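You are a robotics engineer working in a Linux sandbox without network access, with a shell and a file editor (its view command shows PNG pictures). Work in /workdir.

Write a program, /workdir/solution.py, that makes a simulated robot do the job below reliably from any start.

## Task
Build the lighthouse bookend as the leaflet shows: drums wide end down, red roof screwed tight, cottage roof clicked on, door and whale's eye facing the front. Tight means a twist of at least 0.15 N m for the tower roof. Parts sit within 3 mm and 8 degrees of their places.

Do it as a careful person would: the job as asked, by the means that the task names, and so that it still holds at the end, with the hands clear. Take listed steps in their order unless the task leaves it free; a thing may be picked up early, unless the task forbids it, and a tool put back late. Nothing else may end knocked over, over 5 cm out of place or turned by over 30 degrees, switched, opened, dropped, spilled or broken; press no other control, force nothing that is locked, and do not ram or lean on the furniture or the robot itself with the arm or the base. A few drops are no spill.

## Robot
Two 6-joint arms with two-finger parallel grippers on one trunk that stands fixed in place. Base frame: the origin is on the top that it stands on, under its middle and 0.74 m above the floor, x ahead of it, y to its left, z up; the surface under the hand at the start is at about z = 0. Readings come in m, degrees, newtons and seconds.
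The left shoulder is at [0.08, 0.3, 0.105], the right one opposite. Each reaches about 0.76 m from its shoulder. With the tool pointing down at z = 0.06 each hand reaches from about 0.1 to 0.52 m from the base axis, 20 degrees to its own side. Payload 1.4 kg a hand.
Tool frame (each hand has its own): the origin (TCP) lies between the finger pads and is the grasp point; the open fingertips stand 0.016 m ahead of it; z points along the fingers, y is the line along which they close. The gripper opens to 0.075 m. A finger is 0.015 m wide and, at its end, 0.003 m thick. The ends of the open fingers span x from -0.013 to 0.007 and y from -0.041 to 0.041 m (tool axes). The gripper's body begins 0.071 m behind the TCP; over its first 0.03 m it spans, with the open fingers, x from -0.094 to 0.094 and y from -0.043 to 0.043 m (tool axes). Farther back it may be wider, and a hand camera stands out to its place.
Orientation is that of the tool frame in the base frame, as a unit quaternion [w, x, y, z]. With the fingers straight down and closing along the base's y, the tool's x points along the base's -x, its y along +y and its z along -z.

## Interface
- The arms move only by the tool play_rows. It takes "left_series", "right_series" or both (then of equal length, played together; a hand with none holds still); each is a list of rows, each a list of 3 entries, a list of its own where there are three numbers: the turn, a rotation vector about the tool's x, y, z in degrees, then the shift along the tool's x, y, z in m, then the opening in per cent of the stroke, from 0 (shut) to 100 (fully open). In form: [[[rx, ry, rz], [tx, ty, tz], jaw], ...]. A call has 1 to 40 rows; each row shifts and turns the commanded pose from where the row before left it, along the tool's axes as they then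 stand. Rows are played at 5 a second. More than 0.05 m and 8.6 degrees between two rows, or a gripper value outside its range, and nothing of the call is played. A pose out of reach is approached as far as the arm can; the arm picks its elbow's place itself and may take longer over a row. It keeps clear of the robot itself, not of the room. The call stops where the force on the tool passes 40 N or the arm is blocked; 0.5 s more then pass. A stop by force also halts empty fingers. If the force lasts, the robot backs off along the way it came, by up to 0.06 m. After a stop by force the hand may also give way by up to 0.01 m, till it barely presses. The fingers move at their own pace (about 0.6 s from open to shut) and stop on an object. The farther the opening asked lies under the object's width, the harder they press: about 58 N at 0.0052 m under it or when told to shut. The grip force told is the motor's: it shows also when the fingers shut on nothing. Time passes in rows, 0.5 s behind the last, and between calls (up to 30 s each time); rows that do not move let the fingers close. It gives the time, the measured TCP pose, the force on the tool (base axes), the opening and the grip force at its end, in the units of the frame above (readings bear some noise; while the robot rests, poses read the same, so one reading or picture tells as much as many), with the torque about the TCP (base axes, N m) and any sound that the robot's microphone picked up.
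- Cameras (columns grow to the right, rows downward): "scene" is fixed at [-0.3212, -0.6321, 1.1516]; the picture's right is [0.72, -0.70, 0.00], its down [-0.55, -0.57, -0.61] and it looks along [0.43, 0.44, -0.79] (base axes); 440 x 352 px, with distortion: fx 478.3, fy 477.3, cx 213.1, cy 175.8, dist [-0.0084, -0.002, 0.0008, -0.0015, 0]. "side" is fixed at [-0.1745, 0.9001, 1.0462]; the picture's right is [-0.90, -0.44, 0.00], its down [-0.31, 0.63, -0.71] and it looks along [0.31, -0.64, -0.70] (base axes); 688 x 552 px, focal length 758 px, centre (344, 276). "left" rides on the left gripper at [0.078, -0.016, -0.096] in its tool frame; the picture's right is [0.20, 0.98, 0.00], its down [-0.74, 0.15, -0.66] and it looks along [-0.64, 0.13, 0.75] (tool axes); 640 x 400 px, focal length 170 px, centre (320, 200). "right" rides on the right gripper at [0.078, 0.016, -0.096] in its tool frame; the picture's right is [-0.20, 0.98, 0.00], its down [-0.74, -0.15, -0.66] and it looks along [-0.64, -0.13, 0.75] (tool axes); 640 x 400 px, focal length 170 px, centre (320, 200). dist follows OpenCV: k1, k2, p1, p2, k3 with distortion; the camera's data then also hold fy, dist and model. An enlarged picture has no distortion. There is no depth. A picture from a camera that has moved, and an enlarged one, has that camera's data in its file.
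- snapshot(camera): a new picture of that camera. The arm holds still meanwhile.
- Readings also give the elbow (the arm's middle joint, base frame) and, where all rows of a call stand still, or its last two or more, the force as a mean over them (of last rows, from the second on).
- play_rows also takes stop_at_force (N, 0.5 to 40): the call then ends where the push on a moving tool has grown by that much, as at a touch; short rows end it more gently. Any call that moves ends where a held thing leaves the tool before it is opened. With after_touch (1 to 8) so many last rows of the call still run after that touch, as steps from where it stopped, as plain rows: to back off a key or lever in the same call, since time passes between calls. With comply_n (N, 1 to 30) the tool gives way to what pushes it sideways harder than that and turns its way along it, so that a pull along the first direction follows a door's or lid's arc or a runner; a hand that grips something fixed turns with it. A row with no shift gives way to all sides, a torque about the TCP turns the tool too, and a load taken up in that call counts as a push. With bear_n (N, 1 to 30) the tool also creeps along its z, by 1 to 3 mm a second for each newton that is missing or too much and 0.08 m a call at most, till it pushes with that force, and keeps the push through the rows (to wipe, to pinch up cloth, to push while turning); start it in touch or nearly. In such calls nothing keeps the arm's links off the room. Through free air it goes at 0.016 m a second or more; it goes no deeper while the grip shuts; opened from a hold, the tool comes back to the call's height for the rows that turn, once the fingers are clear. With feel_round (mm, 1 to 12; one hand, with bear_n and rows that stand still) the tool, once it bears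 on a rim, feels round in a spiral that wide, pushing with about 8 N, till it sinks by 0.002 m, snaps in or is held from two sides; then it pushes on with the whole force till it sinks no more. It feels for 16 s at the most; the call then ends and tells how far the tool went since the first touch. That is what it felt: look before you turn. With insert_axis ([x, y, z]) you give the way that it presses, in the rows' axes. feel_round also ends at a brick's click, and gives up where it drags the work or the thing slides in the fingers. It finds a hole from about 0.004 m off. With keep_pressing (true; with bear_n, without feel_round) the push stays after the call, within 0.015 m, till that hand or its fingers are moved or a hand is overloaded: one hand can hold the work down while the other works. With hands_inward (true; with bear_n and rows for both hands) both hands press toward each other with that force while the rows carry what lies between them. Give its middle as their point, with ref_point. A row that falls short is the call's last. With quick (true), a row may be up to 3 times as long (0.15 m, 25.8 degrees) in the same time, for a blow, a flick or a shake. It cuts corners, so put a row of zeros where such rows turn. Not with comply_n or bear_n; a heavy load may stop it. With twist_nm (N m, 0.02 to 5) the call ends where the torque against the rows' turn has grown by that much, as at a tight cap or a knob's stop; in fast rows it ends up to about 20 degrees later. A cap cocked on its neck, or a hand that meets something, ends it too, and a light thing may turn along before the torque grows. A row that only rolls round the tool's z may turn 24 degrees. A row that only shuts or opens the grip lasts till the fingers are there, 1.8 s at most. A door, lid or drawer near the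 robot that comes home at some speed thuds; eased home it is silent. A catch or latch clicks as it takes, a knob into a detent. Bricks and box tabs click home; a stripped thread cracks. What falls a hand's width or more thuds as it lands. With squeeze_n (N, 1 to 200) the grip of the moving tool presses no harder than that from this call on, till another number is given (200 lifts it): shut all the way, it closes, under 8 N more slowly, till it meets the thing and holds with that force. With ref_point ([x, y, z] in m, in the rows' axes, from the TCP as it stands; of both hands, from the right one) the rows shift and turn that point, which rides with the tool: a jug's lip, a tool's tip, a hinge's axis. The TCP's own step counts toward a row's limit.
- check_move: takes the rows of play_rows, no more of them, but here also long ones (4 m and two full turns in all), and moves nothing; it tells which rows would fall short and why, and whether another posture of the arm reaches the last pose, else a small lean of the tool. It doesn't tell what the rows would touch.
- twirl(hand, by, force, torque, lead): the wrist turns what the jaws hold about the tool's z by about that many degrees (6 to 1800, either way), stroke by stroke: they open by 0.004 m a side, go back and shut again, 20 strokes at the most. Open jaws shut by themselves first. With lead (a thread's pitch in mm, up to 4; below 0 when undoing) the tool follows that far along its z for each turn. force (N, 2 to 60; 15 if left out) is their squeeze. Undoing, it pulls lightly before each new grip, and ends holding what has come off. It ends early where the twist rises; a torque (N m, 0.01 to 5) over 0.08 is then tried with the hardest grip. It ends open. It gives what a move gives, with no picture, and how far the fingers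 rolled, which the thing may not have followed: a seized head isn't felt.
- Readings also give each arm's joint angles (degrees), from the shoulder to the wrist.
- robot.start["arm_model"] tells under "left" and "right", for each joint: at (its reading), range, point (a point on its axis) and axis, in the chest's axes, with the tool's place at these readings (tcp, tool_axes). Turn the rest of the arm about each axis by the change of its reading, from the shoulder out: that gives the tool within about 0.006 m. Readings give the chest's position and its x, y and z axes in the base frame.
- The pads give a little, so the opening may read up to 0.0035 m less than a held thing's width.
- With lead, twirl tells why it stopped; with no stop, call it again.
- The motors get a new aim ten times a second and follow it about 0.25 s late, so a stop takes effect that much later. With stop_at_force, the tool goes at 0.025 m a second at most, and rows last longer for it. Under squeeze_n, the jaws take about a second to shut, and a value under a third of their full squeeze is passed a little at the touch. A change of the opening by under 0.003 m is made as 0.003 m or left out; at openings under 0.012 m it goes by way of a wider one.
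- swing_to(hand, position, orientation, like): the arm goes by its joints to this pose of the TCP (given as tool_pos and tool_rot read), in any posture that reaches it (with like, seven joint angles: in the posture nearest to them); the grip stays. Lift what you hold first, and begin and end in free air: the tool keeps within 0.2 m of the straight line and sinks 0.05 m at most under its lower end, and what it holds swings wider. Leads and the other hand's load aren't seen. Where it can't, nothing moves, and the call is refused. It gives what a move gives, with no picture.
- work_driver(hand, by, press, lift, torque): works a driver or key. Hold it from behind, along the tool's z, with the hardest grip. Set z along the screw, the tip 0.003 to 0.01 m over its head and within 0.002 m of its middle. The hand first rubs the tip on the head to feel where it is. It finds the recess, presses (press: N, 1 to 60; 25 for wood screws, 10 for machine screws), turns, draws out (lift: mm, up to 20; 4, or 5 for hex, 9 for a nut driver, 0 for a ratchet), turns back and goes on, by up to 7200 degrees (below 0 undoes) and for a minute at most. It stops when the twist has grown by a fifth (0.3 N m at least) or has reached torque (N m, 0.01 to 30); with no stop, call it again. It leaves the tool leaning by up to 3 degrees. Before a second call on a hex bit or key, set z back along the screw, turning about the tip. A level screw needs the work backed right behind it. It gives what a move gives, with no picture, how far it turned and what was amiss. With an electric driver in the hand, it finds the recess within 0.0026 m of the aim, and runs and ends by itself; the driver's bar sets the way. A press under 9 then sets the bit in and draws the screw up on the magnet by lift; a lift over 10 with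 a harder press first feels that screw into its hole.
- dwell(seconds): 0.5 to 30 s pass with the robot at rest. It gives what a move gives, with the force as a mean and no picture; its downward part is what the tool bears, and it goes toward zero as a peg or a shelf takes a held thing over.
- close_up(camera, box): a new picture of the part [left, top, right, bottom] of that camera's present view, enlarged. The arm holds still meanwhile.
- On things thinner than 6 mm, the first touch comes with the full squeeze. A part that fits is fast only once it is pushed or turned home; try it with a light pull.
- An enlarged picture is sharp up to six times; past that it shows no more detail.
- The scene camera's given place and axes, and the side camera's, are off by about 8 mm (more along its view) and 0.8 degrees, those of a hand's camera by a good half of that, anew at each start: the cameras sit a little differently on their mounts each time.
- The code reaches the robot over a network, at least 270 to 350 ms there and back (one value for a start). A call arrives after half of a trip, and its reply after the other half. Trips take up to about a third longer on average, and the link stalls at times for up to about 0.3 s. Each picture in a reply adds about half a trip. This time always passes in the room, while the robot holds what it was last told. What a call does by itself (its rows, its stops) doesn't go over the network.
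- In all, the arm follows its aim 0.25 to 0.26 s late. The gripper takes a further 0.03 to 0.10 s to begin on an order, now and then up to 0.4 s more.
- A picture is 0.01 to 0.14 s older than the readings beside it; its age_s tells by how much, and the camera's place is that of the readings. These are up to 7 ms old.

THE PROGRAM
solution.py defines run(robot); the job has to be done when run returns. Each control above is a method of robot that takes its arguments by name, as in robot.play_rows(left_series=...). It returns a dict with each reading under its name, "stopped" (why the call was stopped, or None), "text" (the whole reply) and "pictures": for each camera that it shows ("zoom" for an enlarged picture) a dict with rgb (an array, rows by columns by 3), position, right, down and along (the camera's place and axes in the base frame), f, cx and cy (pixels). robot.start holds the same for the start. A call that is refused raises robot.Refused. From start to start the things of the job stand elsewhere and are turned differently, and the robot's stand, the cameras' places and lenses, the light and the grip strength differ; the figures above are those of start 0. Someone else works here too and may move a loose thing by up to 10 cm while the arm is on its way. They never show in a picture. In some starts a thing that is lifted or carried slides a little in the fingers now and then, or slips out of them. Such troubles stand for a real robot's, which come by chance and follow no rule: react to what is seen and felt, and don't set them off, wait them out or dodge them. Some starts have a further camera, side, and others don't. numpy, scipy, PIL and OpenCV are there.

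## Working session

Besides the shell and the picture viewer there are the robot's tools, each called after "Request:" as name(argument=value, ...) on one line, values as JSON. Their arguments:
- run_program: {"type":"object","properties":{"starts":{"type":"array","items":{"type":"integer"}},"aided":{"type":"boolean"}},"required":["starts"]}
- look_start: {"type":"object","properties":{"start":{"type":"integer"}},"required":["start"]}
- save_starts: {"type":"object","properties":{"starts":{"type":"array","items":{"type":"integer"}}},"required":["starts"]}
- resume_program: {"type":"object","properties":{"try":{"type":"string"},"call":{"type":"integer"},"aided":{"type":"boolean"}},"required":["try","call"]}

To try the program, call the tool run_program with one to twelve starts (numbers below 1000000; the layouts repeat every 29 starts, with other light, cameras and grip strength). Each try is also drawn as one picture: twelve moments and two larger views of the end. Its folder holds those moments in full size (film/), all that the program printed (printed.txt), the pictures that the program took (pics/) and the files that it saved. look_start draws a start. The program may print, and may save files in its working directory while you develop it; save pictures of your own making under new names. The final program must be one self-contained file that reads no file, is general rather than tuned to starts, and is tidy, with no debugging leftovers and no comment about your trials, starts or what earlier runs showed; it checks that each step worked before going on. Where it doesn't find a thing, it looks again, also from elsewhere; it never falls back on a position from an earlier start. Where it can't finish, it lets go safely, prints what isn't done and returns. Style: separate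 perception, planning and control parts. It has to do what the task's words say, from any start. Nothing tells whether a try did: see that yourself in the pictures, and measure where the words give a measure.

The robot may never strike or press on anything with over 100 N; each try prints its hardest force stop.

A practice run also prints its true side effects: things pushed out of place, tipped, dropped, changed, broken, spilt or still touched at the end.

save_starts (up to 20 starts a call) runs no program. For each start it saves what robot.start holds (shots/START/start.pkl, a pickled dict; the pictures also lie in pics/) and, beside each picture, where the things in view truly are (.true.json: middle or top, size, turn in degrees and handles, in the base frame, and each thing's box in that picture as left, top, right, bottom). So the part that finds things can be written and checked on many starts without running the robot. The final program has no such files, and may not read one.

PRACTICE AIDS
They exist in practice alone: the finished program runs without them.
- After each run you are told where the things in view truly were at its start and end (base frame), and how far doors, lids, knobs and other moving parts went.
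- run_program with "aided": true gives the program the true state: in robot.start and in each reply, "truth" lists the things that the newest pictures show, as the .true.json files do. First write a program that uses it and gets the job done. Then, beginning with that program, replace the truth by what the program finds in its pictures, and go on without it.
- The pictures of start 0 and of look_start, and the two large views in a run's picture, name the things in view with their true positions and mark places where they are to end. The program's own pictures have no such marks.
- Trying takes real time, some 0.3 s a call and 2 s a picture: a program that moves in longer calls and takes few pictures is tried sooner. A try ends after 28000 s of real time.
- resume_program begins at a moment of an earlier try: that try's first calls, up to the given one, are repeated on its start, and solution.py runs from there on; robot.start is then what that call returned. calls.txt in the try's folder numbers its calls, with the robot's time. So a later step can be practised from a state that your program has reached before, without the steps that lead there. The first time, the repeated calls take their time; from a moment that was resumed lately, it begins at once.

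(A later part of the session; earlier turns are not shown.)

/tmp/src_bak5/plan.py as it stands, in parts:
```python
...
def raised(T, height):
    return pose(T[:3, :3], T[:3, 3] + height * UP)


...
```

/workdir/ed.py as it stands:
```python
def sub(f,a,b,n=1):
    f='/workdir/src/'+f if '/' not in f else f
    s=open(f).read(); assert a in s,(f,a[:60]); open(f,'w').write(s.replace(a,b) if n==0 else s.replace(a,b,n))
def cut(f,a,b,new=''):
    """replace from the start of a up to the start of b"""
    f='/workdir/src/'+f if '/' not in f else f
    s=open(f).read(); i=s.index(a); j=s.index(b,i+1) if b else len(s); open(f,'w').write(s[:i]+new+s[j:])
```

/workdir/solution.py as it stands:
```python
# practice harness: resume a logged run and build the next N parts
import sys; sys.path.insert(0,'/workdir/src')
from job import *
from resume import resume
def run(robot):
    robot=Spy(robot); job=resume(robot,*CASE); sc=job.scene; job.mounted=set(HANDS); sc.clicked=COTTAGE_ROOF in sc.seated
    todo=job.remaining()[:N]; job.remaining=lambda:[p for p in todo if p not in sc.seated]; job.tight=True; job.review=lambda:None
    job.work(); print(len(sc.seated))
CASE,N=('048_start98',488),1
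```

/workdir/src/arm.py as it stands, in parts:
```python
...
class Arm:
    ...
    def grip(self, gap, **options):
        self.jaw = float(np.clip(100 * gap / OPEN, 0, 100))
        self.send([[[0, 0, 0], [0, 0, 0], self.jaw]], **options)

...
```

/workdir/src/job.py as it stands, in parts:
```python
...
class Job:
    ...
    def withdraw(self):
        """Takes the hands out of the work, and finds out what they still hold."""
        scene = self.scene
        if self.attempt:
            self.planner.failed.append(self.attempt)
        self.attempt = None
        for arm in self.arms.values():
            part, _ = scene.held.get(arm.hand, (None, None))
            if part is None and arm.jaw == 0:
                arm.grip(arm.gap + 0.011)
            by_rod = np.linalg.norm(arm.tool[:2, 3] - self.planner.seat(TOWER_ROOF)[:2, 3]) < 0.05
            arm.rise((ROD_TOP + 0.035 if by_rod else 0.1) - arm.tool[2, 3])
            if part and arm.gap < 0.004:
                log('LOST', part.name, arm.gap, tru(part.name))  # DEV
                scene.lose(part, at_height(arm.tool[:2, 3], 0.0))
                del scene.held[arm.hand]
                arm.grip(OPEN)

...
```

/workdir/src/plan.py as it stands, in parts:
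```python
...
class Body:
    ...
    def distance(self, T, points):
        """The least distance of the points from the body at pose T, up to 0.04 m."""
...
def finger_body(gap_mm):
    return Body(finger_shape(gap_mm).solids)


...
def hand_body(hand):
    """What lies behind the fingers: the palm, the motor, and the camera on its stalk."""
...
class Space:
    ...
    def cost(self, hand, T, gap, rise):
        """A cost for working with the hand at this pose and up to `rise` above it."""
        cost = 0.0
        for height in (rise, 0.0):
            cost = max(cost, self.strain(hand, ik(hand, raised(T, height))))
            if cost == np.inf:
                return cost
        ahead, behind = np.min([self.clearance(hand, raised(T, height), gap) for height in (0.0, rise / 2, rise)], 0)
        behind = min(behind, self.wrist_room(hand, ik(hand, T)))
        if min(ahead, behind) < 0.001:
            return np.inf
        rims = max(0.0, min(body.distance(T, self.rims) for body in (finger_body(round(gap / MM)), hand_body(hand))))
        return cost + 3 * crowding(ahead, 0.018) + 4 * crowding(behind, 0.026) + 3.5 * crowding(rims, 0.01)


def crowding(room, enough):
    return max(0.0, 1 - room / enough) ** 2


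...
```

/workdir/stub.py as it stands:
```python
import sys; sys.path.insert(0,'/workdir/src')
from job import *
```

View /tmp/m.png

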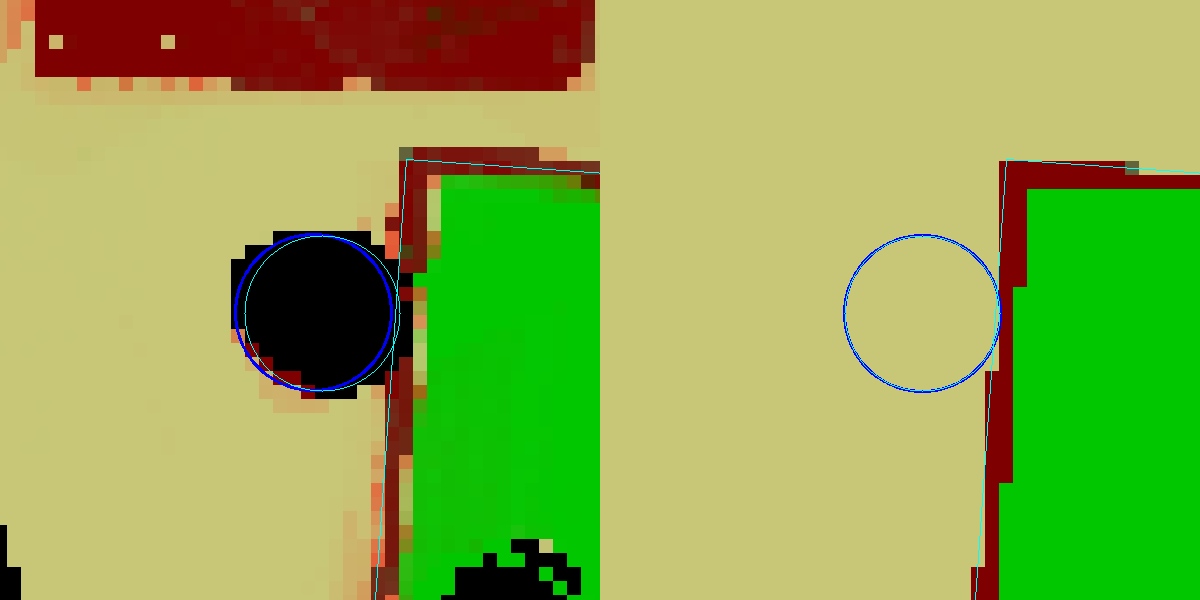

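```bash
cd /workdir && python - <<'E'
from ed import *
sub('plan.py','''        rims = max(0.0, min(body.distance(T, self.rims) for body in (finger_body(round(gap / MM)), hand_body(hand))))
        return cost + 3 * crowding(ahead, 0.018) + 4 * crowding(behind, 0.026) + 3.5 * crowding(rims, 0.01)
''','''        for height, weight, enough in ((0.0, 3.5, 0.01), (0.007, 2.5, 0.004)):
            rims = min(body.distance(raised(T, height), self.rims) for body in (finger_body(round(gap / MM)), hand_body(hand)))
            cost += weight * crowding(max(0.0, rims), enough)
            if rims > 0.004:
                break
        return cost + 3 * crowding(ahead, 0.018) + 4 * crowding(behind, 0.026)
''')
E
```

```text
(no output)
```

Request:
resume_program(try="048_start98", call=485, aided=true)

```text
start 98: the program ran to its end; ended at 933 s after 117 calls; force stops 0; side effects: none; picture: runs/050_start98/film.png
truly, at the start (base frame, m): bookend base middle [0.248, 0.124, 0.083], turned -161.0 degrees; rock disc middle [0.172, 0.305, 0.007], turned -40.0 degrees; large red drum middle [0.288, 0.544, 0.018], turned -94.0 degrees; large white drum middle [0.281, 0.459, 0.018], turned -94.0 degrees; small red drum middle [0.275, 0.375, 0.016], turned -94.0 degrees; small white drum middle [0.218, 0.566, 0.016], turned -5.0 degrees; gallery disc middle [0.104, 0.502, 0.006], turned -6.0 degrees; lantern drum middle [0.368, 0.41, 0.016], turned -94.0 degrees; toy cottage middle [0.231, -0.076, 0.023], turned -93.0 degrees; toy whale middle [0.249, -0.133, 0.025], turned 26.0 degrees; tower roof middle [0.374, 0.496, 0.022], turned -94.0 degrees; cottage roof middle [0.359, -0.104, 0.017], turned -114.0 degrees; lighthouse bookend leaflet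 middle [0.611, 0.259, 0.133], turned -88.0 degrees; island tray middle [0.307, -0.141, 0.01], turned -93.0 degrees; tower tray middle [0.281, 0.459, 0.006], turned -94.0 degrees
truly, at the end (base frame, m): bookend base middle [0.248, 0.124, 0.083], turned -161.0 degrees; rock disc middle [0.275, 0.114, 0.031], turned 140.0 degrees; large red drum middle [0.288, 0.544, 0.018], turned -94.0 degrees; large white drum middle [0.281, 0.459, 0.018], turned -94.0 degrees; small red drum middle [0.275, 0.375, 0.016], turned -94.0 degrees; small white drum middle [0.218, 0.566, 0.016], turned -5.0 degrees; gallery disc middle [0.104, 0.502, 0.006], turned -6.0 degrees; lantern drum middle [0.368, 0.41, 0.016], turned -94.0 degrees; toy cottage middle [0.194, 0.078, 0.041], turned -162.0 degrees; toy whale middle [0.196, 0.146, 0.031], turned -161.0 degrees; tower roof middle [0.374, 0.496, 0.022], turned -94.0 degrees; cottage roof middle [0.194, 0.078, 0.061], turned -161.0 degrees; island tray middle [0.307, -0.141, 0.01], turned -93.0 degrees; lighthouse bookend leaflet middle [0.611, 0.259, 0.133], turned -88.0 degrees; tower tray middle [0.281, 0.459, 0.006], turned -94.0 degrees
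Setback: no hand gets over the rock disc
4
```

```bash
cd /workdir && W=150 ./lg 050_start98 | grep -v "near\|check" | head -24
```

```text
 0 0.0 PICK rock disc 0 left 15 7 4.36
 3 727.2 PICK rock disc 0 left 20 18 4.36
 4 727.2 PICK rock disc 0 left 5 17 4.65
 5 727.2 PICK rock disc 0 left 20 6 4.66
 6 727.2 PICK rock disc 0 left 15 17 4.75
 7 727.2 PICK rock disc 0 left 5 7 5.07
 8 727.2 PICK rock disc 0 left 10 18 5.70
 9 727.2 PICK rock disc 0 left -5 17 5.74
 10 727.2 PICK rock disc 0 left -10 19 5.78
 11 727.2 PICK rock disc 0 left -10 3 6.42
 19 783.7 look rock disc 0 0.89 True [0.2 0.5 0.0 deg | -3.8 3.3 -4.1 mm] true [0.172, 0.305, 0.007] -40.0
 19 783.7 SETBACK no hand gets over the rock disc
 20 787.0 PICK rock disc 0 left -20 19 8.34
 21 787.0 PICK rock disc 0 left -25 5 8.62
 29 807.5 look rock disc 0 0.82 True [0.2 0.4 0.0 deg | -0.3 -1.4 0.2 mm] true [0.172, 0.305, 0.007] -40.0
 30 807.5 PICK rock disc 0 left -25 5 8.51
 31 807.5 PICK rock disc 0 left -15 4 8.73
 39 829.4 look rock disc 0 0.79 True [0.1 0.4 0.0 deg | -0.0 0.6 0.1 mm] true [0.172, 0.305, 0.007] -40.0
 43 832.7 look rock disc 0 0.90 True [0.2 0.8 0.0 deg | 0.3 0.4 -0.2 mm] true [0.172, 0.305, 0.007] -40.0
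 48 840.0 at part 4.17 [-0.1 -0.2 -0.3 deg | 0.1 -0.4 -4.2 mm] [ 2.9 1.4 15.6]
 49 842.0 gripped 52.20 26.70 [-0.2 0.7 -0.4 deg | 2.6 1.4 0.6 mm]
 63 860.2 set down [0.4 -0.1 0.2 deg | 0.8 0.4 2.1 mm]
 67 863.6 look rock disc 0 0.96 True [0.2 1.5 0.0 deg | -1.0 -0.0 0.2 mm] true [0.132, 0.679, 0.007] -104.0
 67 863.6 PICK rock disc 0 left 20 5 0.02
```

```bash
cd /workdir && cp stub.py solution.py; df -h /workdir | tail -1; du -sh runs
```

```text
/dev/vda        252G  8.0G   74G  10% /
6.2G	runs
```

Request:
run_program(starts=[80,90,94,95,96,97,99,100,101,102], aided=true)

```text
start 80: the program ran to its end; ended at 1309 s after 910 calls; force stops 0; side effects: none; picture: runs/051_start80/film.png
truly, at the start (base frame, m): bookend base middle [0.373, -0.182, 0.083], turned 1.0 degrees; rock disc middle [0.115, -0.052, 0.007], turned 152.0 degrees; large red drum middle [0.298, 0.181, 0.018], turned -100.0 degrees; large white drum middle [0.284, 0.098, 0.018], turned -100.0 degrees; small red drum middle [0.269, 0.014, 0.016], turned -100.0 degrees; small white drum middle [0.21, 0.197, 0.016], turned -100.0 degrees; gallery disc middle [0.171, -0.171, 0.006], turned 79.0 degrees; lantern drum middle [0.374, 0.027, 0.016], turned -110.0 degrees; toy cottage middle [0.238, -0.443, 0.023], turned -148.0 degrees; toy whale middle [0.265, -0.54, 0.027], turned -69.0 degrees; tower roof middle [0.392, 0.141, 0.022], turned -175.0 degrees; cottage roof middle [0.326, -0.391, 0.017], turned -69.0 degrees; island tray middle [0.319, -0.458, 0.01], turned -69.0 degrees; tower tray middle [0.284, 0.098, 0.006], turned -100.0 degrees; lighthouse bookend leaflet middle [0.624, -0.15, 0.133], turned -90.0 degrees
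truly, at the end (base frame, m): bookend base middle [0.373, -0.182, 0.083], turned 1.0 degrees; rock disc middle [0.351, -0.164, 0.031], turned 16.0 degrees; large red drum middle [0.351, -0.164, 0.05], turned -130.0 degrees; large white drum middle [0.351, -0.164, 0.074], turned -130.0 degrees; small red drum middle [0.35, -0.164, 0.096], turned -129.0 degrees; small white drum middle [0.35, -0.164, 0.116], turned -147.0 degrees; gallery disc middle [0.35, -0.164, 0.131], turned 105.0 degrees; lantern drum middle [0.351, -0.164, 0.147], turned -142.0 degrees; toy cottage middle [0.438, -0.155, 0.041], turned 1.0 degrees; toy whale middle [0.416, -0.219, 0.031], turned 1.0 degrees; tower roof middle [0.351, -0.164, 0.172], turned 143.0 degrees; cottage roof middle [0.438, -0.155, 0.061], turned 1.0 degrees; island tray middle [0.319, -0.458, 0.01], turned -69.0 degrees; tower tray middle [0.284, 0.098, 0.006], turned -100.0 degrees
The bookend is built.

start 90: the program ran to its end; ended at 1309 s after 874 calls; force stops 0; side effects: none; picture: runs/051_start90/film.png
truly, at the start (base frame, m): bookend base middle [0.392, 0.256, 0.083], turned -80.0 degrees; rock disc middle [0.156, 0.269, 0.007], turned 75.0 degrees; large red drum middle [0.355, 0.615, 0.018], turned -90.0 degrees; large white drum middle [0.339, 0.52, 0.018], turned 153.0 degrees; small red drum middle [0.355, 0.445, 0.016], turned -90.0 degrees; small white drum middle [0.265, 0.615, 0.016], turned -90.0 degrees; gallery disc middle [0.236, 0.741, 0.006], turned 145.0 degrees; lantern drum middle [0.445, 0.487, 0.016], turned -90.0 degrees; toy cottage middle [0.185, -0.03, 0.023], turned -79.0 degrees; toy whale middle [0.208, -0.145, 0.027], turned -79.0 degrees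; tower roof middle [0.445, 0.573, 0.022], turned -90.0 degrees; cottage roof middle [0.293, -0.009, 0.017], turned -79.0 degrees; tower tray middle [0.355, 0.53, 0.006], turned -90.0 degrees; island tray middle [0.275, -0.074, 0.01], turned -79.0 degrees
truly, at the end (base frame, m): bookend base middle [0.392, 0.256, 0.083], turned -80.0 degrees; rock disc middle [0.406, 0.281, 0.031], turned 10.0 degrees; large red drum middle [0.406, 0.281, 0.05], turned 134.0 degrees; large white drum middle [0.406, 0.281, 0.074], turned 105.0 degrees; small red drum middle [0.406, 0.281, 0.096], turned -20.0 degrees; small white drum middle [0.406, 0.281, 0.116], turned -141.0 degrees; gallery disc middle [0.405, 0.281, 0.131], turned 67.0 degrees; lantern drum middle [0.405, 0.281, 0.147], turned -124.0 degrees; toy cottage middle [0.428, 0.195, 0.041], turned -80.0 degrees; toy whale middle [0.362, 0.208, 0.031], turned -80.0 degrees; tower roof middle [0.406, 0.281, 0.172], turned 151.0 degrees; cottage roof middle [0.428, 0.195, 0.061], turned -80.0 degrees; tower tray middle [0.355, 0.53, 0.006], turned -90.0 degrees
The bookend is built.

start 94: the program ran to its end; ended at 1779 s after 1160 calls; force stops 0; side effects: none; picture: runs/051_start94/film.png
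truly, at the start (base frame, m): bookend base middle [0.21, -0.092, 0.083], turned -171.0 degrees; rock disc middle [0.263, 0.177, 0.013], turned 2.0 degrees; large red drum middle [0.335, 0.303, 0.018], turned -85.0 degrees; large white drum middle [0.342, 0.218, 0.018], turned -85.0 degrees; small red drum middle [0.348, 0.133, 0.016], turned -85.0 degrees; small white drum middle [0.245, 0.295, 0.016], turned -85.0 degrees; gallery disc middle [0.44, -0.145, 0.006], turned 165.0 degrees; lantern drum middle [0.426, 0.187, 0.016], turned 1.0 degrees; toy cottage middle [0.21, -0.359, 0.023], turned -93.0 degrees; toy whale middle [0.203, -0.476, 0.027], turned -93.0 degrees; tower roof middle [0.41, 0.26, 0.022], turned 2.0 degrees; cottage roof middle [0.32, -0.366, 0.017], turned -93.0 degrees; tower tray middle [0.342, 0.218, 0.006], turned -85.0 degrees; island tray middle [0.287, -0.424, 0.01], turned -93.0 degrees; lighthouse bookend leaflet middle [0.63, -0.12, 0.133], turned -91.0 degrees
truly, at the end (base frame, m): bookend base middle [0.21, -0.092, 0.083], turned -171.0 degrees; rock disc middle [0.234, -0.107, 0.031], turned -4.0 degrees; large red drum middle [0.234, -0.106, 0.05], turned 133.0 degrees; large white drum middle [0.234, -0.106, 0.074], turned -137.0 degrees; small red drum middle [0.234, -0.106, 0.096], turned -49.0 degrees; small white drum middle [0.234, -0.106, 0.116], turned -174.0 degrees; gallery disc middle [0.234, -0.106, 0.131], turned 176.0 degrees; lantern drum middle [0.234, -0.106, 0.147], turned -52.0 degrees; toy cottage middle [0.149, -0.128, 0.041], turned -171.0 degrees; toy whale middle [0.162, -0.061, 0.031], turned -171.0 degrees; tower roof middle [0.234, -0.106, 0.172], turned -60.0 degrees; cottage roof middle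 [0.149, -0.128, 0.061], turned 9.0 degrees; island tray middle [0.287, -0.424, 0.01], turned -94.0 degrees; tower tray middle [0.342, 0.218, 0.006], turned -85.0 degrees
Setback: the arm did not get through
Setback: the whale does not go onto its seat
Setback: the arm did not get through
The bookend is built.

start 95: the program ran to its end; ended at 1396 s after 946 calls; force stops 0; side effects: none; picture: runs/051_start95/film.png
truly, at the start (base frame, m): bookend base middle [0.297, 0.237, 0.083], turned -163.0 degrees; rock disc middle [0.231, 0.414, 0.013], turned -76.0 degrees; large red drum middle [0.275, 0.601, 0.018], turned -76.0 degrees; large white drum middle [0.297, 0.519, 0.018], turned -76.0 degrees; small red drum middle [0.328, 0.43, 0.016], turned 19.0 degrees; small white drum middle [0.22, 0.573, 0.016], turned 16.0 degrees; gallery disc middle [0.53, 0.611, 0.006], turned 154.0 degrees; lantern drum middle [0.394, 0.5, 0.016], turned -76.0 degrees; toy cottage middle [0.23, -0.019, 0.023], turned -92.0 degrees; toy whale middle [0.227, -0.073, 0.025], turned 22.0 degrees; tower roof middle [0.373, 0.583, 0.022], turned -76.0 degrees; cottage roof middle [0.329, -0.039, 0.017], turned 78.0 degrees; tower tray middle [0.297, 0.519, 0.006], turned -76.0 degrees; island tray middle [0.307, -0.082, 0.01], turned -92.0 degrees
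truly, at the end (base frame, m): bookend base middle [0.297, 0.237, 0.083], turned -163.0 degrees; rock disc middle [0.323, 0.226, 0.031], turned -59.0 degrees; large red drum middle [0.323, 0.226, 0.05], turned -76.0 degrees; large white drum middle [0.323, 0.226, 0.074], turned -134.0 degrees; small red drum middle [0.323, 0.226, 0.096], turned 80.0 degrees; small white drum middle [0.324, 0.226, 0.116], turned -86.0 degrees; gallery disc middle [0.323, 0.226, 0.131], turned 110.0 degrees; lantern drum middle [0.323, 0.226, 0.147], turned -120.0 degrees; toy cottage middle [0.241, 0.193, 0.041], turned -163.0 degrees; toy whale middle [0.246, 0.261, 0.031], turned -163.0 degrees; tower roof middle [0.323, 0.226, 0.172], turned -164.0 degrees; cottage roof middle [0.241, 0.193, 0.061], turned 17.0 degrees; tower tray middle [0.297, 0.519, 0.006], turned -76.0 degrees
The bookend is built.

start 96: the program ran to its end; ended at 1305 s after 845 calls; force stops 0; side effects: none; picture: runs/051_start96/film.png
truly, at the start (base frame, m): bookend base middle [0.25, -0.012, 0.083], turned 168.0 degrees; rock disc middle [0.138, 0.15, 0.007], turned 105.0 degrees; large red drum middle [0.361, 0.35, 0.018], turned -157.0 degrees; large white drum middle [0.35, 0.262, 0.018], turned -87.0 degrees; small red drum middle [0.355, 0.177, 0.016], turned -87.0 degrees; small white drum middle [0.255, 0.341, 0.016], turned -87.0 degrees; gallery disc middle [0.456, 0.011, 0.006], turned 57.0 degrees; lantern drum middle [0.442, 0.224, 0.016], turned -87.0 degrees; toy cottage middle [0.259, -0.225, 0.023], turned -126.0 degrees; toy whale middle [0.292, -0.314, 0.025], turned -36.0 degrees; tower roof middle [0.448, 0.311, 0.022], turned -59.0 degrees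; cottage roof middle [0.364, -0.216, 0.017], turned -161.0 degrees; tower tray middle [0.35, 0.262, 0.006], turned -87.0 degrees; island tray middle [0.332, -0.291, 0.01], turned -82.0 degrees; lighthouse bookend leaflet middle [0.624, -0.05, 0.133], turned -90.0 degrees
truly, at the end (base frame, m): bookend base middle [0.25, -0.012, 0.083], turned 168.0 degrees; rock disc middle [0.268, -0.034, 0.031], turned -163.0 degrees; large red drum middle [0.268, -0.035, 0.05], turned 101.0 degrees; large white drum middle [0.268, -0.034, 0.074], turned -144.0 degrees; small red drum middle [0.268, -0.034, 0.096], turned -145.0 degrees; small white drum middle [0.268, -0.034, 0.116], turned -91.0 degrees; gallery disc middle [0.268, -0.035, 0.131], turned 58.0 degrees; lantern drum middle [0.268, -0.034, 0.147], turned -99.0 degrees; toy cottage middle [0.18, -0.024, 0.041], turned 168.0 degrees; toy whale middle [0.216, 0.034, 0.031], turned 168.0 degrees; tower roof middle [0.268, -0.035, 0.172], turned -112.0 degrees; cottage roof middle [0.18, -0.024, 0.061], turned 168.0 degrees; island tray middle [0.332, -0.291, 0.01], turned -82.0 degrees; tower tray middle [0.35, 0.262, 0.006], turned -87.0 degrees
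The bookend is built.

start 97: the program ran to its end; ended at 1511 s after 1004 calls; force stops 0; side effects: none; picture: runs/051_start97/film.png
truly, at the start (base frame, m): bookend base middle [0.242, 0.249, 0.083], turned 91.0 degrees; rock disc middle [0.382, 0.205, 0.007], turned -9.0 degrees; large red drum middle [0.245, 0.648, 0.018], turned -89.0 degrees; large white drum middle [0.246, 0.563, 0.018], turned -89.0 degrees; small red drum middle [0.248, 0.478, 0.016], turned -89.0 degrees; small white drum middle [0.155, 0.646, 0.016], turned -89.0 degrees; gallery disc middle [0.13, 0.587, 0.012], turned 17.0 degrees; lantern drum middle [0.335, 0.541, 0.016], turned -176.0 degrees; toy cottage middle [0.189, 0.008, 0.023], turned -83.0 degrees; toy whale middle [0.21, -0.126, 0.027], turned -84.0 degrees; tower roof middle [0.335, 0.608, 0.022], turned -89.0 degrees; cottage roof middle [0.306, 0.003, 0.017], turned -84.0 degrees; lighthouse bookend leaflet middle [0.631, 0.259, 0.133], turned -90.0 degrees; island tray middle [0.283, -0.06, 0.01], turned -84.0 degrees; tower tray middle [0.246, 0.563, 0.006], turned -89.0 degrees
truly, at the end (base frame, m): bookend base middle [0.242, 0.248, 0.083], turned 91.0 degrees; rock disc middle [0.225, 0.225, 0.031], turned 70.0 degrees; large red drum middle [0.225, 0.225, 0.05], turned -146.0 degrees; large white drum middle [0.225, 0.225, 0.074], turned -145.0 degrees; small red drum middle [0.224, 0.225, 0.096], turned -59.0 degrees; small white drum middle [0.225, 0.225, 0.116], turned 148.0 degrees; gallery disc middle [0.225, 0.225, 0.131], turned 37.0 degrees; lantern drum middle [0.225, 0.225, 0.147], turned 144.0 degrees; toy cottage middle [0.215, 0.313, 0.041], turned 92.0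 degrees; toy whale middle [0.279, 0.291, 0.031], turned 91.0 degrees; tower roof middle [0.225, 0.225, 0.172], turned -167.0 degrees; cottage roof middle [0.215, 0.313, 0.061], turned -88.0 degrees; tower tray middle [0.246, 0.563, 0.006], turned -89.0 degrees
Setback: the cottage has slipped from the fingers
The bookend is built.

start 99: the program ran to its end; ended at 1217 s after 855 calls; force stops 0; side effects: none; picture: runs/051_start99/film.png
truly, at the start (base frame, m): bookend base middle [0.358, 0.242, 0.083], turned 98.0 degrees; rock disc middle [0.21, 0.163, 0.007], turned -69.0 degrees; large red drum middle [0.272, 0.601, 0.018], turned -91.0 degrees; large white drum middle [0.252, 0.523, 0.018], turned 146.0 degrees; small red drum middle [0.268, 0.441, 0.016], turned -117.0 degrees; small white drum middle [0.182, 0.602, 0.016], turned -91.0 degrees; gallery disc middle [0.192, 0.437, 0.012], turned 49.0 degrees; lantern drum middle [0.361, 0.472, 0.016], turned -91.0 degrees; toy cottage middle [0.27, -0.001, 0.023], turned 123.0 degrees; toy whale middle [0.232, -0.124, 0.027], turned -99.0 degrees; tower roof middle [0.362, 0.558, 0.022], turned -91.0 degrees; cottage roof middle [0.359, -0.025, 0.017], turned -99.0 degrees; tower tray middle [0.272, 0.516, 0.006], turned -91.0 degrees; island tray middle [0.32, -0.079, 0.01], turned -99.0 degrees
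truly, at the end (base frame, m): bookend base middle [0.357, 0.242, 0.083], turned 98.0 degrees; rock disc middle [0.342, 0.218, 0.031], turned -76.0 degrees; large red drum middle [0.343, 0.218, 0.05], turned -172.0 degrees; large white drum middle [0.343, 0.218, 0.074], turned 37.0 degrees; small red drum middle [0.343, 0.218, 0.096], turned -168.0 degrees; small white drum middle [0.342, 0.217, 0.116], turned 173.0 degrees; gallery disc middle [0.342, 0.218, 0.131], turned -62.0 degrees; lantern drum middle [0.342, 0.218, 0.147], turned -94.0 degrees; toy cottage middle [0.322, 0.303, 0.041], turned 98.0 degrees; toy whale middle [0.389, 0.289, 0.031], turned 98.0 degrees; tower roof middle [0.342, 0.218, 0.172], turned -171.0 degrees; cottage roof middle [0.322, 0.303, 0.061], turned 98.0 degrees; tower tray middle [0.272, 0.516, 0.006], turned -91.0 degrees
Setback: the large white drum has slipped from the fingers
The bookend is built.

start 100: the program ran to its end; ended at 1361 s after 903 calls; force stops 0; side effects: none; picture: runs/051_start100/film.png
truly, at the start (base frame, m): bookend base middle [0.391, 0.046, 0.083], turned -97.0 degrees; rock disc middle [0.216, 0.521, 0.007], turned -173.0 degrees; large red drum middle [0.363, 0.43, 0.018], turned -78.0 degrees; large white drum middle [0.355, 0.33, 0.018], turned -90.0 degrees; small red drum middle [0.355, 0.245, 0.016], turned -90.0 degrees; small white drum middle [0.265, 0.415, 0.016], turned -90.0 degrees; gallery disc middle [0.184, -0.023, 0.006], turned -123.0 degrees; lantern drum middle [0.445, 0.287, 0.016], turned -90.0 degrees; toy cottage middle [0.257, -0.182, 0.023], turned -86.0 degrees; toy whale middle [0.265, -0.299, 0.027], turned -86.0 degrees; tower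 roof middle [0.445, 0.373, 0.022], turned -90.0 degrees; cottage roof middle [0.357, -0.184, 0.017], turned 57.0 degrees; tower tray middle [0.355, 0.33, 0.006], turned -90.0 degrees; island tray middle [0.341, -0.236, 0.01], turned -86.0 degrees; lighthouse bookend leaflet middle [0.625, 0.051, 0.133], turned -89.0 degrees
truly, at the end (base frame, m): bookend base middle [0.391, 0.046, 0.083], turned -97.0 degrees; rock disc middle [0.412, 0.066, 0.031], turned 120.0 degrees; large red drum middle [0.411, 0.066, 0.05], turned -159.0 degrees; large white drum middle [0.412, 0.066, 0.074], turned -69.0 degrees; small red drum middle [0.412, 0.066, 0.096], turned -127.0 degrees; small white drum middle [0.412, 0.066, 0.116], turned -175.0 degrees; gallery disc middle [0.412, 0.066, 0.131], turned -85.0 degrees; lantern drum middle [0.412, 0.065, 0.147], turned -127.0 degrees; toy cottage middle [0.409, -0.023, 0.041], turned -97.0 degrees; toy whale middle [0.348, 0.008, 0.031], turned -97.0 degrees; tower roof middle [0.412, 0.065, 0.172], turned -87.0 degrees; cottage roof middle [0.409, -0.023, 0.061], turned 83.0 degrees; tower tray middle [0.355, 0.33, 0.006], turned -90.0 degrees; island tray middle [0.341, -0.236, 0.01], turned -86.0 degrees
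The bookend is built.

start 101: the program ran to its end; ended at 1188 s after 869 calls; force stops 0; side effects: none; picture: runs/051_start101/film.png
truly, at the start (base frame, m): bookend base middle [0.373, 0.202, 0.083], turned 11.0 degrees; rock disc middle [0.418, 0.346, 0.007], turned -39.0 degrees; large red drum middle [0.34, 0.62, 0.018], turned -157.0 degrees; large white drum middle [0.355, 0.53, 0.018], turned -90.0 degrees; small red drum middle [0.365, 0.451, 0.016], turned 115.0 degrees; small white drum middle [0.265, 0.615, 0.016], turned -90.0 degrees; gallery disc middle [0.168, 0.688, 0.006], turned 137.0 degrees; lantern drum middle [0.425, 0.493, 0.016], turned 60.0 degrees; toy cottage middle [0.175, -0.014, 0.023], turned -81.0 degrees; toy whale middle [0.194, -0.13, 0.027], turned -81.0 degrees; tower roof middle [0.445, 0.573, 0.022], turned -90.0 degrees; cottage roof middle [0.284, 0.004, 0.017], turned -81.0 degrees; tower tray middle [0.355, 0.53, 0.006], turned -90.0 degrees; island tray middle [0.264, -0.06, 0.01], turned -81.0 degrees
truly, at the end (base frame, m): bookend base middle [0.373, 0.202, 0.083], turned 11.0 degrees; rock disc middle [0.348, 0.216, 0.031], turned -57.0 degrees; large red drum middle [0.347, 0.216, 0.05], turned 126.0 degrees; large white drum middle [0.347, 0.216, 0.074], turned 119.0 degrees; small red drum middle [0.348, 0.216, 0.096], turned 67.0 degrees; small white drum middle [0.348, 0.216, 0.116], turned -164.0 degrees; gallery disc middle [0.347, 0.216, 0.131], turned 16.0 degrees; lantern drum middle [0.347, 0.216, 0.147], turned 14.0 degrees; toy cottage middle [0.432, 0.241, 0.041], turned 11.0 degrees; toy whale middle [0.421, 0.173, 0.031], turned 11.0 degrees; tower roof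 middle [0.347, 0.216, 0.172], turned -145.0 degrees; cottage roof middle [0.432, 0.241, 0.061], turned -169.0 degrees; tower tray middle [0.355, 0.53, 0.006], turned -90.0 degrees
Setback: the arm did not get through
Setback: the large white drum has slipped from the fingers
Setback: the large white drum has slipped from the fingers
The bookend is built.

start 102: the program ran to its end; ended at 1319 s after 885 calls; force stops 0; side effects: none; picture: runs/051_start102/film.png
truly, at the start (base frame, m): bookend base middle [0.246, -0.086, 0.083], turned 166.0 degrees; rock disc middle [0.099, 0.161, 0.007], turned -59.0 degrees; large red drum middle [0.355, 0.315, 0.018], turned -90.0 degrees; large white drum middle [0.355, 0.23, 0.018], turned -90.0 degrees; small red drum middle [0.348, 0.134, 0.016], turned 0.0 degrees; small white drum middle [0.281, 0.301, 0.016], turned -31.0 degrees; gallery disc middle [0.329, 0.429, 0.006], turned 141.0 degrees; lantern drum middle [0.434, 0.168, 0.016], turned 131.0 degrees; toy cottage middle [0.228, -0.31, 0.023], turned -93.0 degrees; toy whale middle [0.229, -0.381, 0.025], turned 153.0 degrees; tower roof middle [0.445, 0.273, 0.022], turned -90.0 degrees; cottage roof middle [0.34, -0.332, 0.017], turned 79.0 degrees; tower tray middle [0.355, 0.23, 0.006], turned -90.0 degrees; island tray middle [0.305, -0.374, 0.01], turned -93.0 degrees; lighthouse bookend leaflet middle [0.619, -0.156, 0.133], turned -93.0 degrees
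truly, at the end (base frame, m): bookend base middle [0.247, -0.086, 0.083], turned 166.0 degrees; rock disc middle [0.264, -0.109, 0.031], turned -132.0 degrees; large red drum middle [0.264, -0.109, 0.05], turned -150.0 degrees; large white drum middle [0.264, -0.109, 0.074], turned -132.0 degrees; small red drum middle [0.264, -0.109, 0.096], turned -14.0 degrees; small white drum middle [0.264, -0.109, 0.116], turned -128.0 degrees; gallery disc middle [0.264, -0.109, 0.131], turned 50.0 degrees; lantern drum middle [0.264, -0.109, 0.147], turned 86.0 degrees; toy cottage middle [0.176, -0.096, 0.041], turned 166.0 degrees; toy whale middle [0.215, -0.039, 0.031], turned 166.0 degrees; tower roof middle [0.264, -0.109, 0.172], turned -163.0 degrees; cottage roof middle [0.176, -0.096, 0.061], turned 166.0 degrees; island tray middle [0.305, -0.374, 0.01], turned -93.0 degrees; tower tray middle [0.355, 0.23, 0.006], turned -90.0 degrees
The bookend is built.
```

```bash
cd /workdir; W=260 N=14 ./sm 051
```

```text
== 051_start100 picks 13 aims 71 strokes 12 end  901 1352.9
== 051_start101 picks 13 aims 67 strokes 12 end  867 1181.7
 390  503.5    stop stopped in row 4 (left hand): the held thing left the tool; the commanded pose is now the measured one []
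 390  503.5 SETBACK the arm did not get through
 392  507.7 SETBACK the large white drum has slipped from the fingers
 392  507.7 LOST large white drum 0.00 true [0.347, 0.526, 0.018] -93.0
 393  509.4 HUNT large white drum [0.34 0.22 0.  ]
 428  545.0    stop stopped in row 7 (left hand): the held thing left the tool; the commanded pose is now the measured one []
 428  545.0 SETBACK the large white drum has slipped from the fingers
 429  546.1    stop stopped in row 1 (left hand): the held thing left the tool; the commanded pose is now the measured one []
 429  546.1 LOST large white drum 0.00 true [0.349, 0.512, 0.018] -98.0
 430  547.6 HUNT large white drum [0.34 0.53 0.  ]
== 051_start102 picks 13 aims 64 strokes 12 end  883 1309.5
== 051_start80 picks 15 aims 60 strokes 12 end  908 1301.0
== 051_start90 picks 15 aims 60 strokes 11 end  872 1297.7
== 051_start94 picks 16 aims 85 strokes 12 end 1158 1769.8
 120  159.9   HEARD thud
 120  159.9    stop stopped in row 19 (right hand): the held thing left the tool; the commanded pose is now the measured one []
 120  159.9 SETBACK the arm did not get through
 121  161.0 LOST whale 0.00 true [0.486, 0.004, 0.006] 4.0
 122  162.7 HUNT whale [0.4 0.  0. ]
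 343  497.5 SETBACK the whale does not go onto its seat
 697 1046.8    stop stopped in row 4 (right hand): the held thing left the tool; the commanded pose is now the measured one []
 697 1046.8 SETBACK the arm did not get through
 697 1046.8 LOST small red drum 0.00 true [0.282, 0.027, 0.01] -14.0
 698 1048.3 HUNT small red drum [0.33 0.06 0.  ]
== 051_start95 picks 15 aims 75 strokes 14 end  944 1388.5
 259  377.7    stop None [('left hand out of reach, approached as far as the arm can', "row 4 (row 4: the arm would meet the robot's body; short by 0.0 m and 0.0 degrees)")]
== 051_start96 picks 14 aims 65 strokes 11 end  843 1293.5
== 051_start97 picks 17 aims 58 strokes 16 end 1002 1505.3
 164  226.7    stop stopped in row 7 (right hand): the held thing left the tool; the commanded pose is now the measured one []
 164  226.7 SETBACK the cottage has slipped from the fingers
 165  228.0 LOST cottage 0.00 true [0.191, 0.014, 0.023] -73.0
 166  229.5 HUNT cottage [0.19 0.   0.  ]
 681 1009.9 HUNT gallery disc [0.12 0.59 0.  ]
== 051_start99 picks 13 aims 63 strokes 12 end  853 1209.7
 410  554.4    stop stopped in row 7 (left hand): the held thing left the tool; the commanded pose is now the measured one []
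 410  554.4 SETBACK the large white drum has slipped from the fingers
 411  555.9 LOST large white drum 0.00 true [0.25, 0.517, 0.018] 149.0
 412  557.4 HUNT large white drum [0.25 0.52 0.  ]
```

```bash
cd /workdir && python - <<'E'
from ed import *
sub('job.py','''            if part is None and arm.jaw == 0:
                arm.grip(arm.gap + 0.011)
''','''            if arm.jaw == 0:
                arm.grip(0 if part else arm.gap + 0.011)
''')
E
(cat h_slip.py; echo "SEED,P,MOST,COOL,FIRST=0,0.35,4,5,False") > solution.py; rm -rf runs/03[7-9]*/pics runs/04[0-7]*/pics
```

```text
(no output)
```

Request:
run_program(starts=[103,104,105,106,107,108], aided=true)

```text
start 103: the program ran to its end; ended at 1458 s after 1093 calls; force stops 0; side effects: none; picture: runs/052_start103/film.png
truly, at the start (base frame, m): bookend base middle [0.352, 0.233, 0.083], turned 8.0 degrees; rock disc middle [0.224, 0.48, 0.013], turned -147.0 degrees; large red drum middle [0.323, 0.55, 0.018], turned 6.0 degrees; large white drum middle [0.328, 0.482, 0.018], turned -100.0 degrees; small red drum middle [0.314, 0.398, 0.016], turned -100.0 degrees; small white drum middle [0.253, 0.581, 0.016], turned -100.0 degrees; gallery disc middle [0.418, 0.704, 0.006], turned -137.0 degrees; lantern drum middle [0.397, 0.409, 0.016], turned 92.0 degrees; toy cottage middle [0.199, -0.013, 0.023], turned -79.0 degrees; toy whale middle [0.221, -0.128, 0.027], turned -79.0 degrees; tower roof middle [0.424, 0.51, 0.022], turned -100.0 degrees; cottage roof middle [0.307, 0.007, 0.017], turned -79.0 degrees; tower tray middle [0.328, 0.482, 0.006], turned -100.0 degrees; lighthouse bookend leaflet middle [0.626, 0.171, 0.133], turned -88.0 degrees; island tray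 middle [0.289, -0.057, 0.01], turned -79.0 degrees
truly, at the end (base frame, m): bookend base middle [0.352, 0.234, 0.083], turned 8.0 degrees; rock disc middle [0.328, 0.248, 0.031], turned 175.0 degrees; large red drum middle [0.328, 0.248, 0.05], turned -61.0 degrees; large white drum middle [0.327, 0.249, 0.074], turned 134.0 degrees; small red drum middle [0.328, 0.248, 0.096], turned -62.0 degrees; gallery disc middle [0.328, 0.248, 0.131], turned 170.0 degrees; lantern drum middle [0.328, 0.248, 0.147], turned 84.0 degrees; toy cottage middle [0.414, 0.268, 0.041], turned 8.0 degrees; toy whale middle [0.399, 0.202, 0.031], turned 8.0 degrees; tower roof middle [0.328, 0.249, 0.172], turned 178.0 degrees; cottage roof middle [0.414, 0.268, 0.061], turned -172.0 degrees; tower tray middle [0.328, 0.482, 0.006], turned -100.0 degrees
Setback: the arm did not get through
Setback: the arm did not get through
The bookend is built.

start 104: the program ran to its end; ended at 1554 s after 1061 calls; force stops 0; side effects: none; picture: runs/052_start104/film.png
truly, at the start (base frame, m): bookend base middle [0.323, -0.163, 0.083], turned -86.0 degrees; rock disc middle [0.439, -0.189, 0.007], turned 85.0 degrees; large red drum middle [0.313, 0.268, 0.018], turned -91.0 degrees; large white drum middle [0.311, 0.183, 0.018], turned -91.0 degrees; small red drum middle [0.299, 0.109, 0.016], turned -63.0 degrees; small white drum middle [0.223, 0.27, 0.016], turned -91.0 degrees; gallery disc middle [0.163, -0.116, 0.006], turned -13.0 degrees; lantern drum middle [0.386, 0.133, 0.016], turned 9.0 degrees; toy cottage middle [0.247, -0.388, 0.023], turned 175.0 degrees; toy whale middle [0.223, -0.437, 0.025], turned 135.0 degrees; tower roof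 middle [0.402, 0.207, 0.022], turned 89.0 degrees; cottage roof middle [0.359, -0.427, 0.017], turned -105.0 degrees; tower tray middle [0.311, 0.183, 0.006], turned -91.0 degrees; island tray middle [0.314, -0.477, 0.01], turned -105.0 degrees; lighthouse bookend leaflet middle [0.587, -0.056, 0.133], turned -90.0 degrees
truly, at the end (base frame, m): bookend base middle [0.323, -0.163, 0.083], turned -86.0 degrees; rock disc middle [0.339, -0.14, 0.031], turned 97.0 degrees; large red drum middle [0.339, -0.14, 0.05], turned -177.0 degrees; large white drum middle [0.339, -0.14, 0.074], turned -117.0 degrees; small red drum middle [0.339, -0.14, 0.096], turned 167.0 degrees; small white drum middle [0.339, -0.14, 0.116], turned -177.0 degrees; gallery disc middle [0.339, -0.14, 0.131], turned -6.0 degrees; lantern drum middle [0.339, -0.14, 0.147], turned -2.0 degrees; toy cottage middle [0.353, -0.227, 0.041], turned -87.0 degrees; toy whale middle [0.288, -0.208, 0.031], turned -87.0 degrees; tower roof middle [0.339, -0.14, 0.172], turned 41.0 degrees; cottage roof middle [0.353, -0.227, 0.061], turned 93.0 degrees; island tray middle [0.314, -0.477, 0.01], turned -105.0 degrees; tower tray middle [0.311, 0.183, 0.006], turned -91.0 degrees
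Setback: the arm did not get through
Setback: the rock disc is no longer under the hand
Setback: the arm did not get through
The bookend is built.

start 105: the program ran to its end; ended at 281 s after 239 calls; force stops 0; side effects: none; picture: runs/052_start105/film.png
truly, at the start (base frame, m): bookend base middle [0.359, 0.275, 0.083], turned -169.0 degrees; rock disc middle [0.393, 0.715, 0.007], turned -43.0 degrees; large red drum middle [0.291, 0.625, 0.018], turned 81.0 degrees; large white drum middle [0.276, 0.522, 0.018], turned -87.0 degrees; small red drum middle [0.281, 0.437, 0.016], turned -87.0 degrees; small white drum middle [0.182, 0.603, 0.016], turned -87.0 degrees; gallery disc middle [0.481, 0.54, 0.006], turned 8.0 degrees; lantern drum middle [0.368, 0.484, 0.016], turned -87.0 degrees; toy cottage middle [0.229, 0.068, 0.023], turned -80.0 degrees; toy whale middle [0.176, -0.057, 0.027], turned -108.0 degrees; tower roof middle [0.364, 0.57, 0.022], turned -87.0 degrees; cottage roof middle [0.328, 0.016, 0.017], turned 165.0 degrees; tower tray middle [0.276, 0.522, 0.006], turned -87.0 degrees; island tray middle [0.27, -0.026, 0.01], turned -108.0 degrees
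truly, at the end (base frame, m): bookend base middle [0.359, 0.275, 0.083], turned -169.0 degrees; rock disc middle [0.393, 0.715, 0.007], turned -43.0 degrees; large red drum middle [0.291, 0.625, 0.018], turned 81.0 degrees; large white drum middle [0.276, 0.522, 0.018], turned -87.0 degrees; small red drum middle [0.281, 0.437, 0.016], turned -87.0 degrees; small white drum middle [0.182, 0.603, 0.016], turned -87.0 degrees; gallery disc middle [0.481, 0.54, 0.006], turned 8.0 degrees; lantern drum middle [0.368, 0.484, 0.016], turned -87.0 degrees; toy cottage middle [0.229, 0.068, 0.023], turned -80.0 degrees; toy whale middle [0.247, 0.347, 0.006], turned 90.0 degrees; tower roof middle [0.364, 0.57, 0.022], turned -87.0 degrees; cottage roof middle [0.328, 0.016, 0.017], turned 165.0 degrees; tower tray middle [0.276, 0.522, 0.006], turned -87.0 degrees
Setback: the arm did not get through
Setback: the whale cannot be reached
Setback: the whale cannot be reached
Setback: the whale cannot be reached
Setback: the whale cannot be reached
Setback: the whale cannot be reached
Setback: the whale cannot be reached
Setback: the whale cannot be reached
Setback: the whale cannot be reached
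Stopped: a step has failed too often
Not done: the whale is not in place; the cottage is not in place; the cottage roof is not in place; the rock disc is not in place; the large red drum is not in place; the large white drum is not in place; the small red drum is not in place; the small white drum is not in place; the gallery disc is not in place; the lantern drum is not in place; the tower roof is not in place; the tower roof is not tight

start 106: the program ran to its end; ended at 2567 s after 2127 calls; force stops 0; side effects: none; picture: runs/052_start106/film.png
truly, at the start (base frame, m): bookend base middle [0.262, -0.046, 0.083], turned -52.0 degrees; rock disc middle [0.332, 0.455, 0.007], turned -105.0 degrees; large red drum middle [0.305, 0.315, 0.018], turned -90.0 degrees; large white drum middle [0.321, 0.225, 0.018], turned 24.0 degrees; small red drum middle [0.305, 0.145, 0.016], turned -90.0 degrees; small white drum middle [0.215, 0.315, 0.016], turned -90.0 degrees; gallery disc middle [0.237, 0.153, 0.012], turned 129.0 degrees; lantern drum middle [0.395, 0.187, 0.016], turned -90.0 degrees; toy cottage middle [0.216, -0.306, 0.023], turned -89.0 degrees; toy whale middle [0.221, -0.374, 0.025], turned 169.0 degrees; tower roof middle [0.395, 0.273, 0.022], turned -90.0 degrees; cottage roof middle [0.311, -0.297, 0.017], turned 54.0 degrees; tower tray middle [0.305, 0.23, 0.006], turned -90.0 degrees; island tray middle [0.297, -0.365, 0.01], turned -89.0 degrees; lighthouse bookend leaflet middle [0.574, -0.05, 0.133], turned -90.0 degrees
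truly, at the end (base frame, m): bookend base middle [0.262, -0.046, 0.083], turned -52.0 degrees; rock disc middle [0.263, -0.017, 0.031], turned 170.0 degrees; large red drum middle [0.263, -0.017, 0.05], turned 173.0 degrees; large white drum middle [0.263, -0.017, 0.074], turned -12.0 degrees; small red drum middle [0.266, 0.149, 0.024], turned -24.0 degrees; small white drum middle [0.215, 0.315, 0.016], turned -90.0 degrees; gallery disc middle [0.237, 0.153, 0.012], turned 129.0 degrees; lantern drum middle [0.395, 0.187, 0.016], turned -90.0 degrees; toy cottage middle [0.324, -0.081, 0.041], turned -52.0 degrees; toy whale middle [0.259, -0.103, 0.031], turned -52.0 degrees; tower roof middle [0.395, 0.273, 0.022], turned -90.0 degrees; cottage roof middle [0.324, -0.081, 0.061], turned 127.0 degrees; island tray middle [0.297, -0.365, 0.01], turned -89.0 degrees; tower tray middle [0.305, 0.23, 0.006], turned -90.0 degrees
Setback: the arm did not get through
Setback: the arm did not get through
Setback: the arm did not get through
Setback: the cottage roof does not go onto its seat
Setback: the arm did not get through
Setback: the small red drum is nowhere to be seen
Setback: the small red drum is nowhere to be seen
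Setback: the small red drum is nowhere to be seen
Setback: the small red drum is nowhere to be seen
Setback: the small red drum is nowhere to be seen
Setback: the small red drum is nowhere to be seen
Setback: the small red drum is nowhere to be seen
Setback: the small red drum is nowhere to be seen
Setback: the small red drum is nowhere to be seen
Stopped: a step has failed too often
Not done: the small red drum is not in place; the small white drum is not in place; the gallery disc is not in place; the lantern drum is not in place; the tower roof is not in place; the tower roof is not tight

start 107: the program ran to its end; ended at 1504 s after 1056 calls; force stops 0; side effects: none; picture: runs/052_start107/film.png
truly, at the start (base frame, m): bookend base middle [0.363, 0.266, 0.083], turned -91.0 degrees; rock disc middle [0.483, 0.252, 0.007], turned -178.0 degrees; large red drum middle [0.258, 0.651, 0.018], turned -84.0 degrees; large white drum middle [0.267, 0.567, 0.018], turned -84.0 degrees; small red drum middle [0.276, 0.482, 0.016], turned -84.0 degrees; small white drum middle [0.168, 0.642, 0.016], turned -84.0 degrees; gallery disc middle [0.2, 0.214, 0.006], turned 152.0 degrees; lantern drum middle [0.361, 0.534, 0.016], turned -84.0 degrees; toy cottage middle [0.269, 0.077, 0.023], turned 123.0 degrees; toy whale middle [0.257, -0.061, 0.027], turned -94.0 degrees; tower roof middle [0.367, 0.614, 0.022], turned -35.0 degrees; cottage roof middle [0.376, 0.048, 0.017], turned -94.0 degrees; lighthouse bookend leaflet middle [0.624, 0.25, 0.133], turned -90.0 degrees; island tray middle [0.342, -0.01, 0.01], turned -94.0 degrees; tower tray middle [0.267, 0.567, 0.006], turned -84.0 degrees
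truly, at the end (base frame, m): bookend base middle [0.363, 0.266, 0.083], turned -91.0 degrees; rock disc middle [0.381, 0.288, 0.031], turned -180.0 degrees; large red drum middle [0.381, 0.288, 0.05], turned -144.0 degrees; large white drum middle [0.381, 0.288, 0.074], turned -33.0 degrees; small red drum middle [0.381, 0.288, 0.096], turned -68.0 degrees; small white drum middle [0.381, 0.288, 0.116], turned -124.0 degrees; gallery disc middle [0.381, 0.288, 0.131], turned -121.0 degrees; lantern drum middle [0.381, 0.288, 0.147], turned -133.0 degrees; toy cottage middle [0.388, 0.2, 0.041], turned -91.0 degrees; toy whale middle [0.324, 0.224, 0.031], turned -91.0 degrees; tower roof middle [0.381, 0.288, 0.172], turned -126.0 degrees; cottage roof middle [0.388, 0.2, 0.061], turned -91.0 degrees; tower tray middle [0.267, 0.567, 0.006], turned -84.0 degrees
Setback: the arm did not get through
Setback: the cottage has slipped from the fingers
Setback: the arm did not get through
Setback: the arm did not get through
The bookend is built.

start 108: the program ran to its end; ended at 1511 s after 1043 calls; force stops 0; side effects: none; picture: runs/052_start108/film.png
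truly, at the start (base frame, m): bookend base middle [0.288, -0.049, 0.083], turned 126.0 degrees; rock disc middle [0.279, 0.167, 0.013], turned 2.0 degrees; large red drum middle [0.355, 0.315, 0.018], turned -90.0 degrees; large white drum middle [0.341, 0.241, 0.018], turned -162.0 degrees; small red drum middle [0.355, 0.145, 0.016], turned -90.0 degrees; small white drum middle [0.265, 0.315, 0.016], turned -90.0 degrees; gallery disc middle [0.155, 0.421, 0.006], turned 60.0 degrees; lantern drum middle [0.445, 0.187, 0.016], turned -90.0 degrees; toy cottage middle [0.229, -0.292, 0.023], turned -96.0 degrees; toy whale middle [0.218, -0.409, 0.027], turned -96.0 degrees; tower roof middle [0.437, 0.259, 0.022], turned 144.0 degrees; cottage roof middle [0.339, -0.303, 0.017], turned -96.0 degrees; tower tray middle [0.355, 0.23, 0.006], turned -90.0 degrees; island tray middle [0.303, -0.359, 0.01], turned -96.0 degrees; lighthouse bookend leaflet middle [0.626, -0.059, 0.133], turned -90.0 degrees
truly, at the end (base frame, m): bookend base middle [0.288, -0.049, 0.083], turned 126.0 degrees; rock disc middle [0.286, -0.078, 0.031], turned -22.0 degrees; large red drum middle [0.286, -0.078, 0.05], turned 166.0 degrees; large white drum middle [0.286, -0.078, 0.074], turned 159.0 degrees; small red drum middle [0.286, -0.078, 0.096], turned 77.0 degrees; small white drum middle [0.285, -0.078, 0.116], turned 134.0 degrees; gallery disc middle [0.285, -0.078, 0.131], turned -9.0 degrees; lantern drum middle [0.286, -0.078, 0.147], turned -128.0 degrees; toy cottage middle [0.228, -0.011, 0.041], turned 125.0 degrees; toy whale middle [0.293, 0.007, 0.031], turned 126.0 degrees; tower roof middle [0.286, -0.078, 0.172], turned 90.0 degrees; cottage roof middle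 [0.228, -0.011, 0.061], turned -56.0 degrees; island tray middle [0.303, -0.359, 0.01], turned -96.0 degrees; tower tray middle [0.355, 0.23, 0.006], turned -90.0 degrees
Setback: the arm did not get through
Setback: the arm did not get through
The bookend is built.
```

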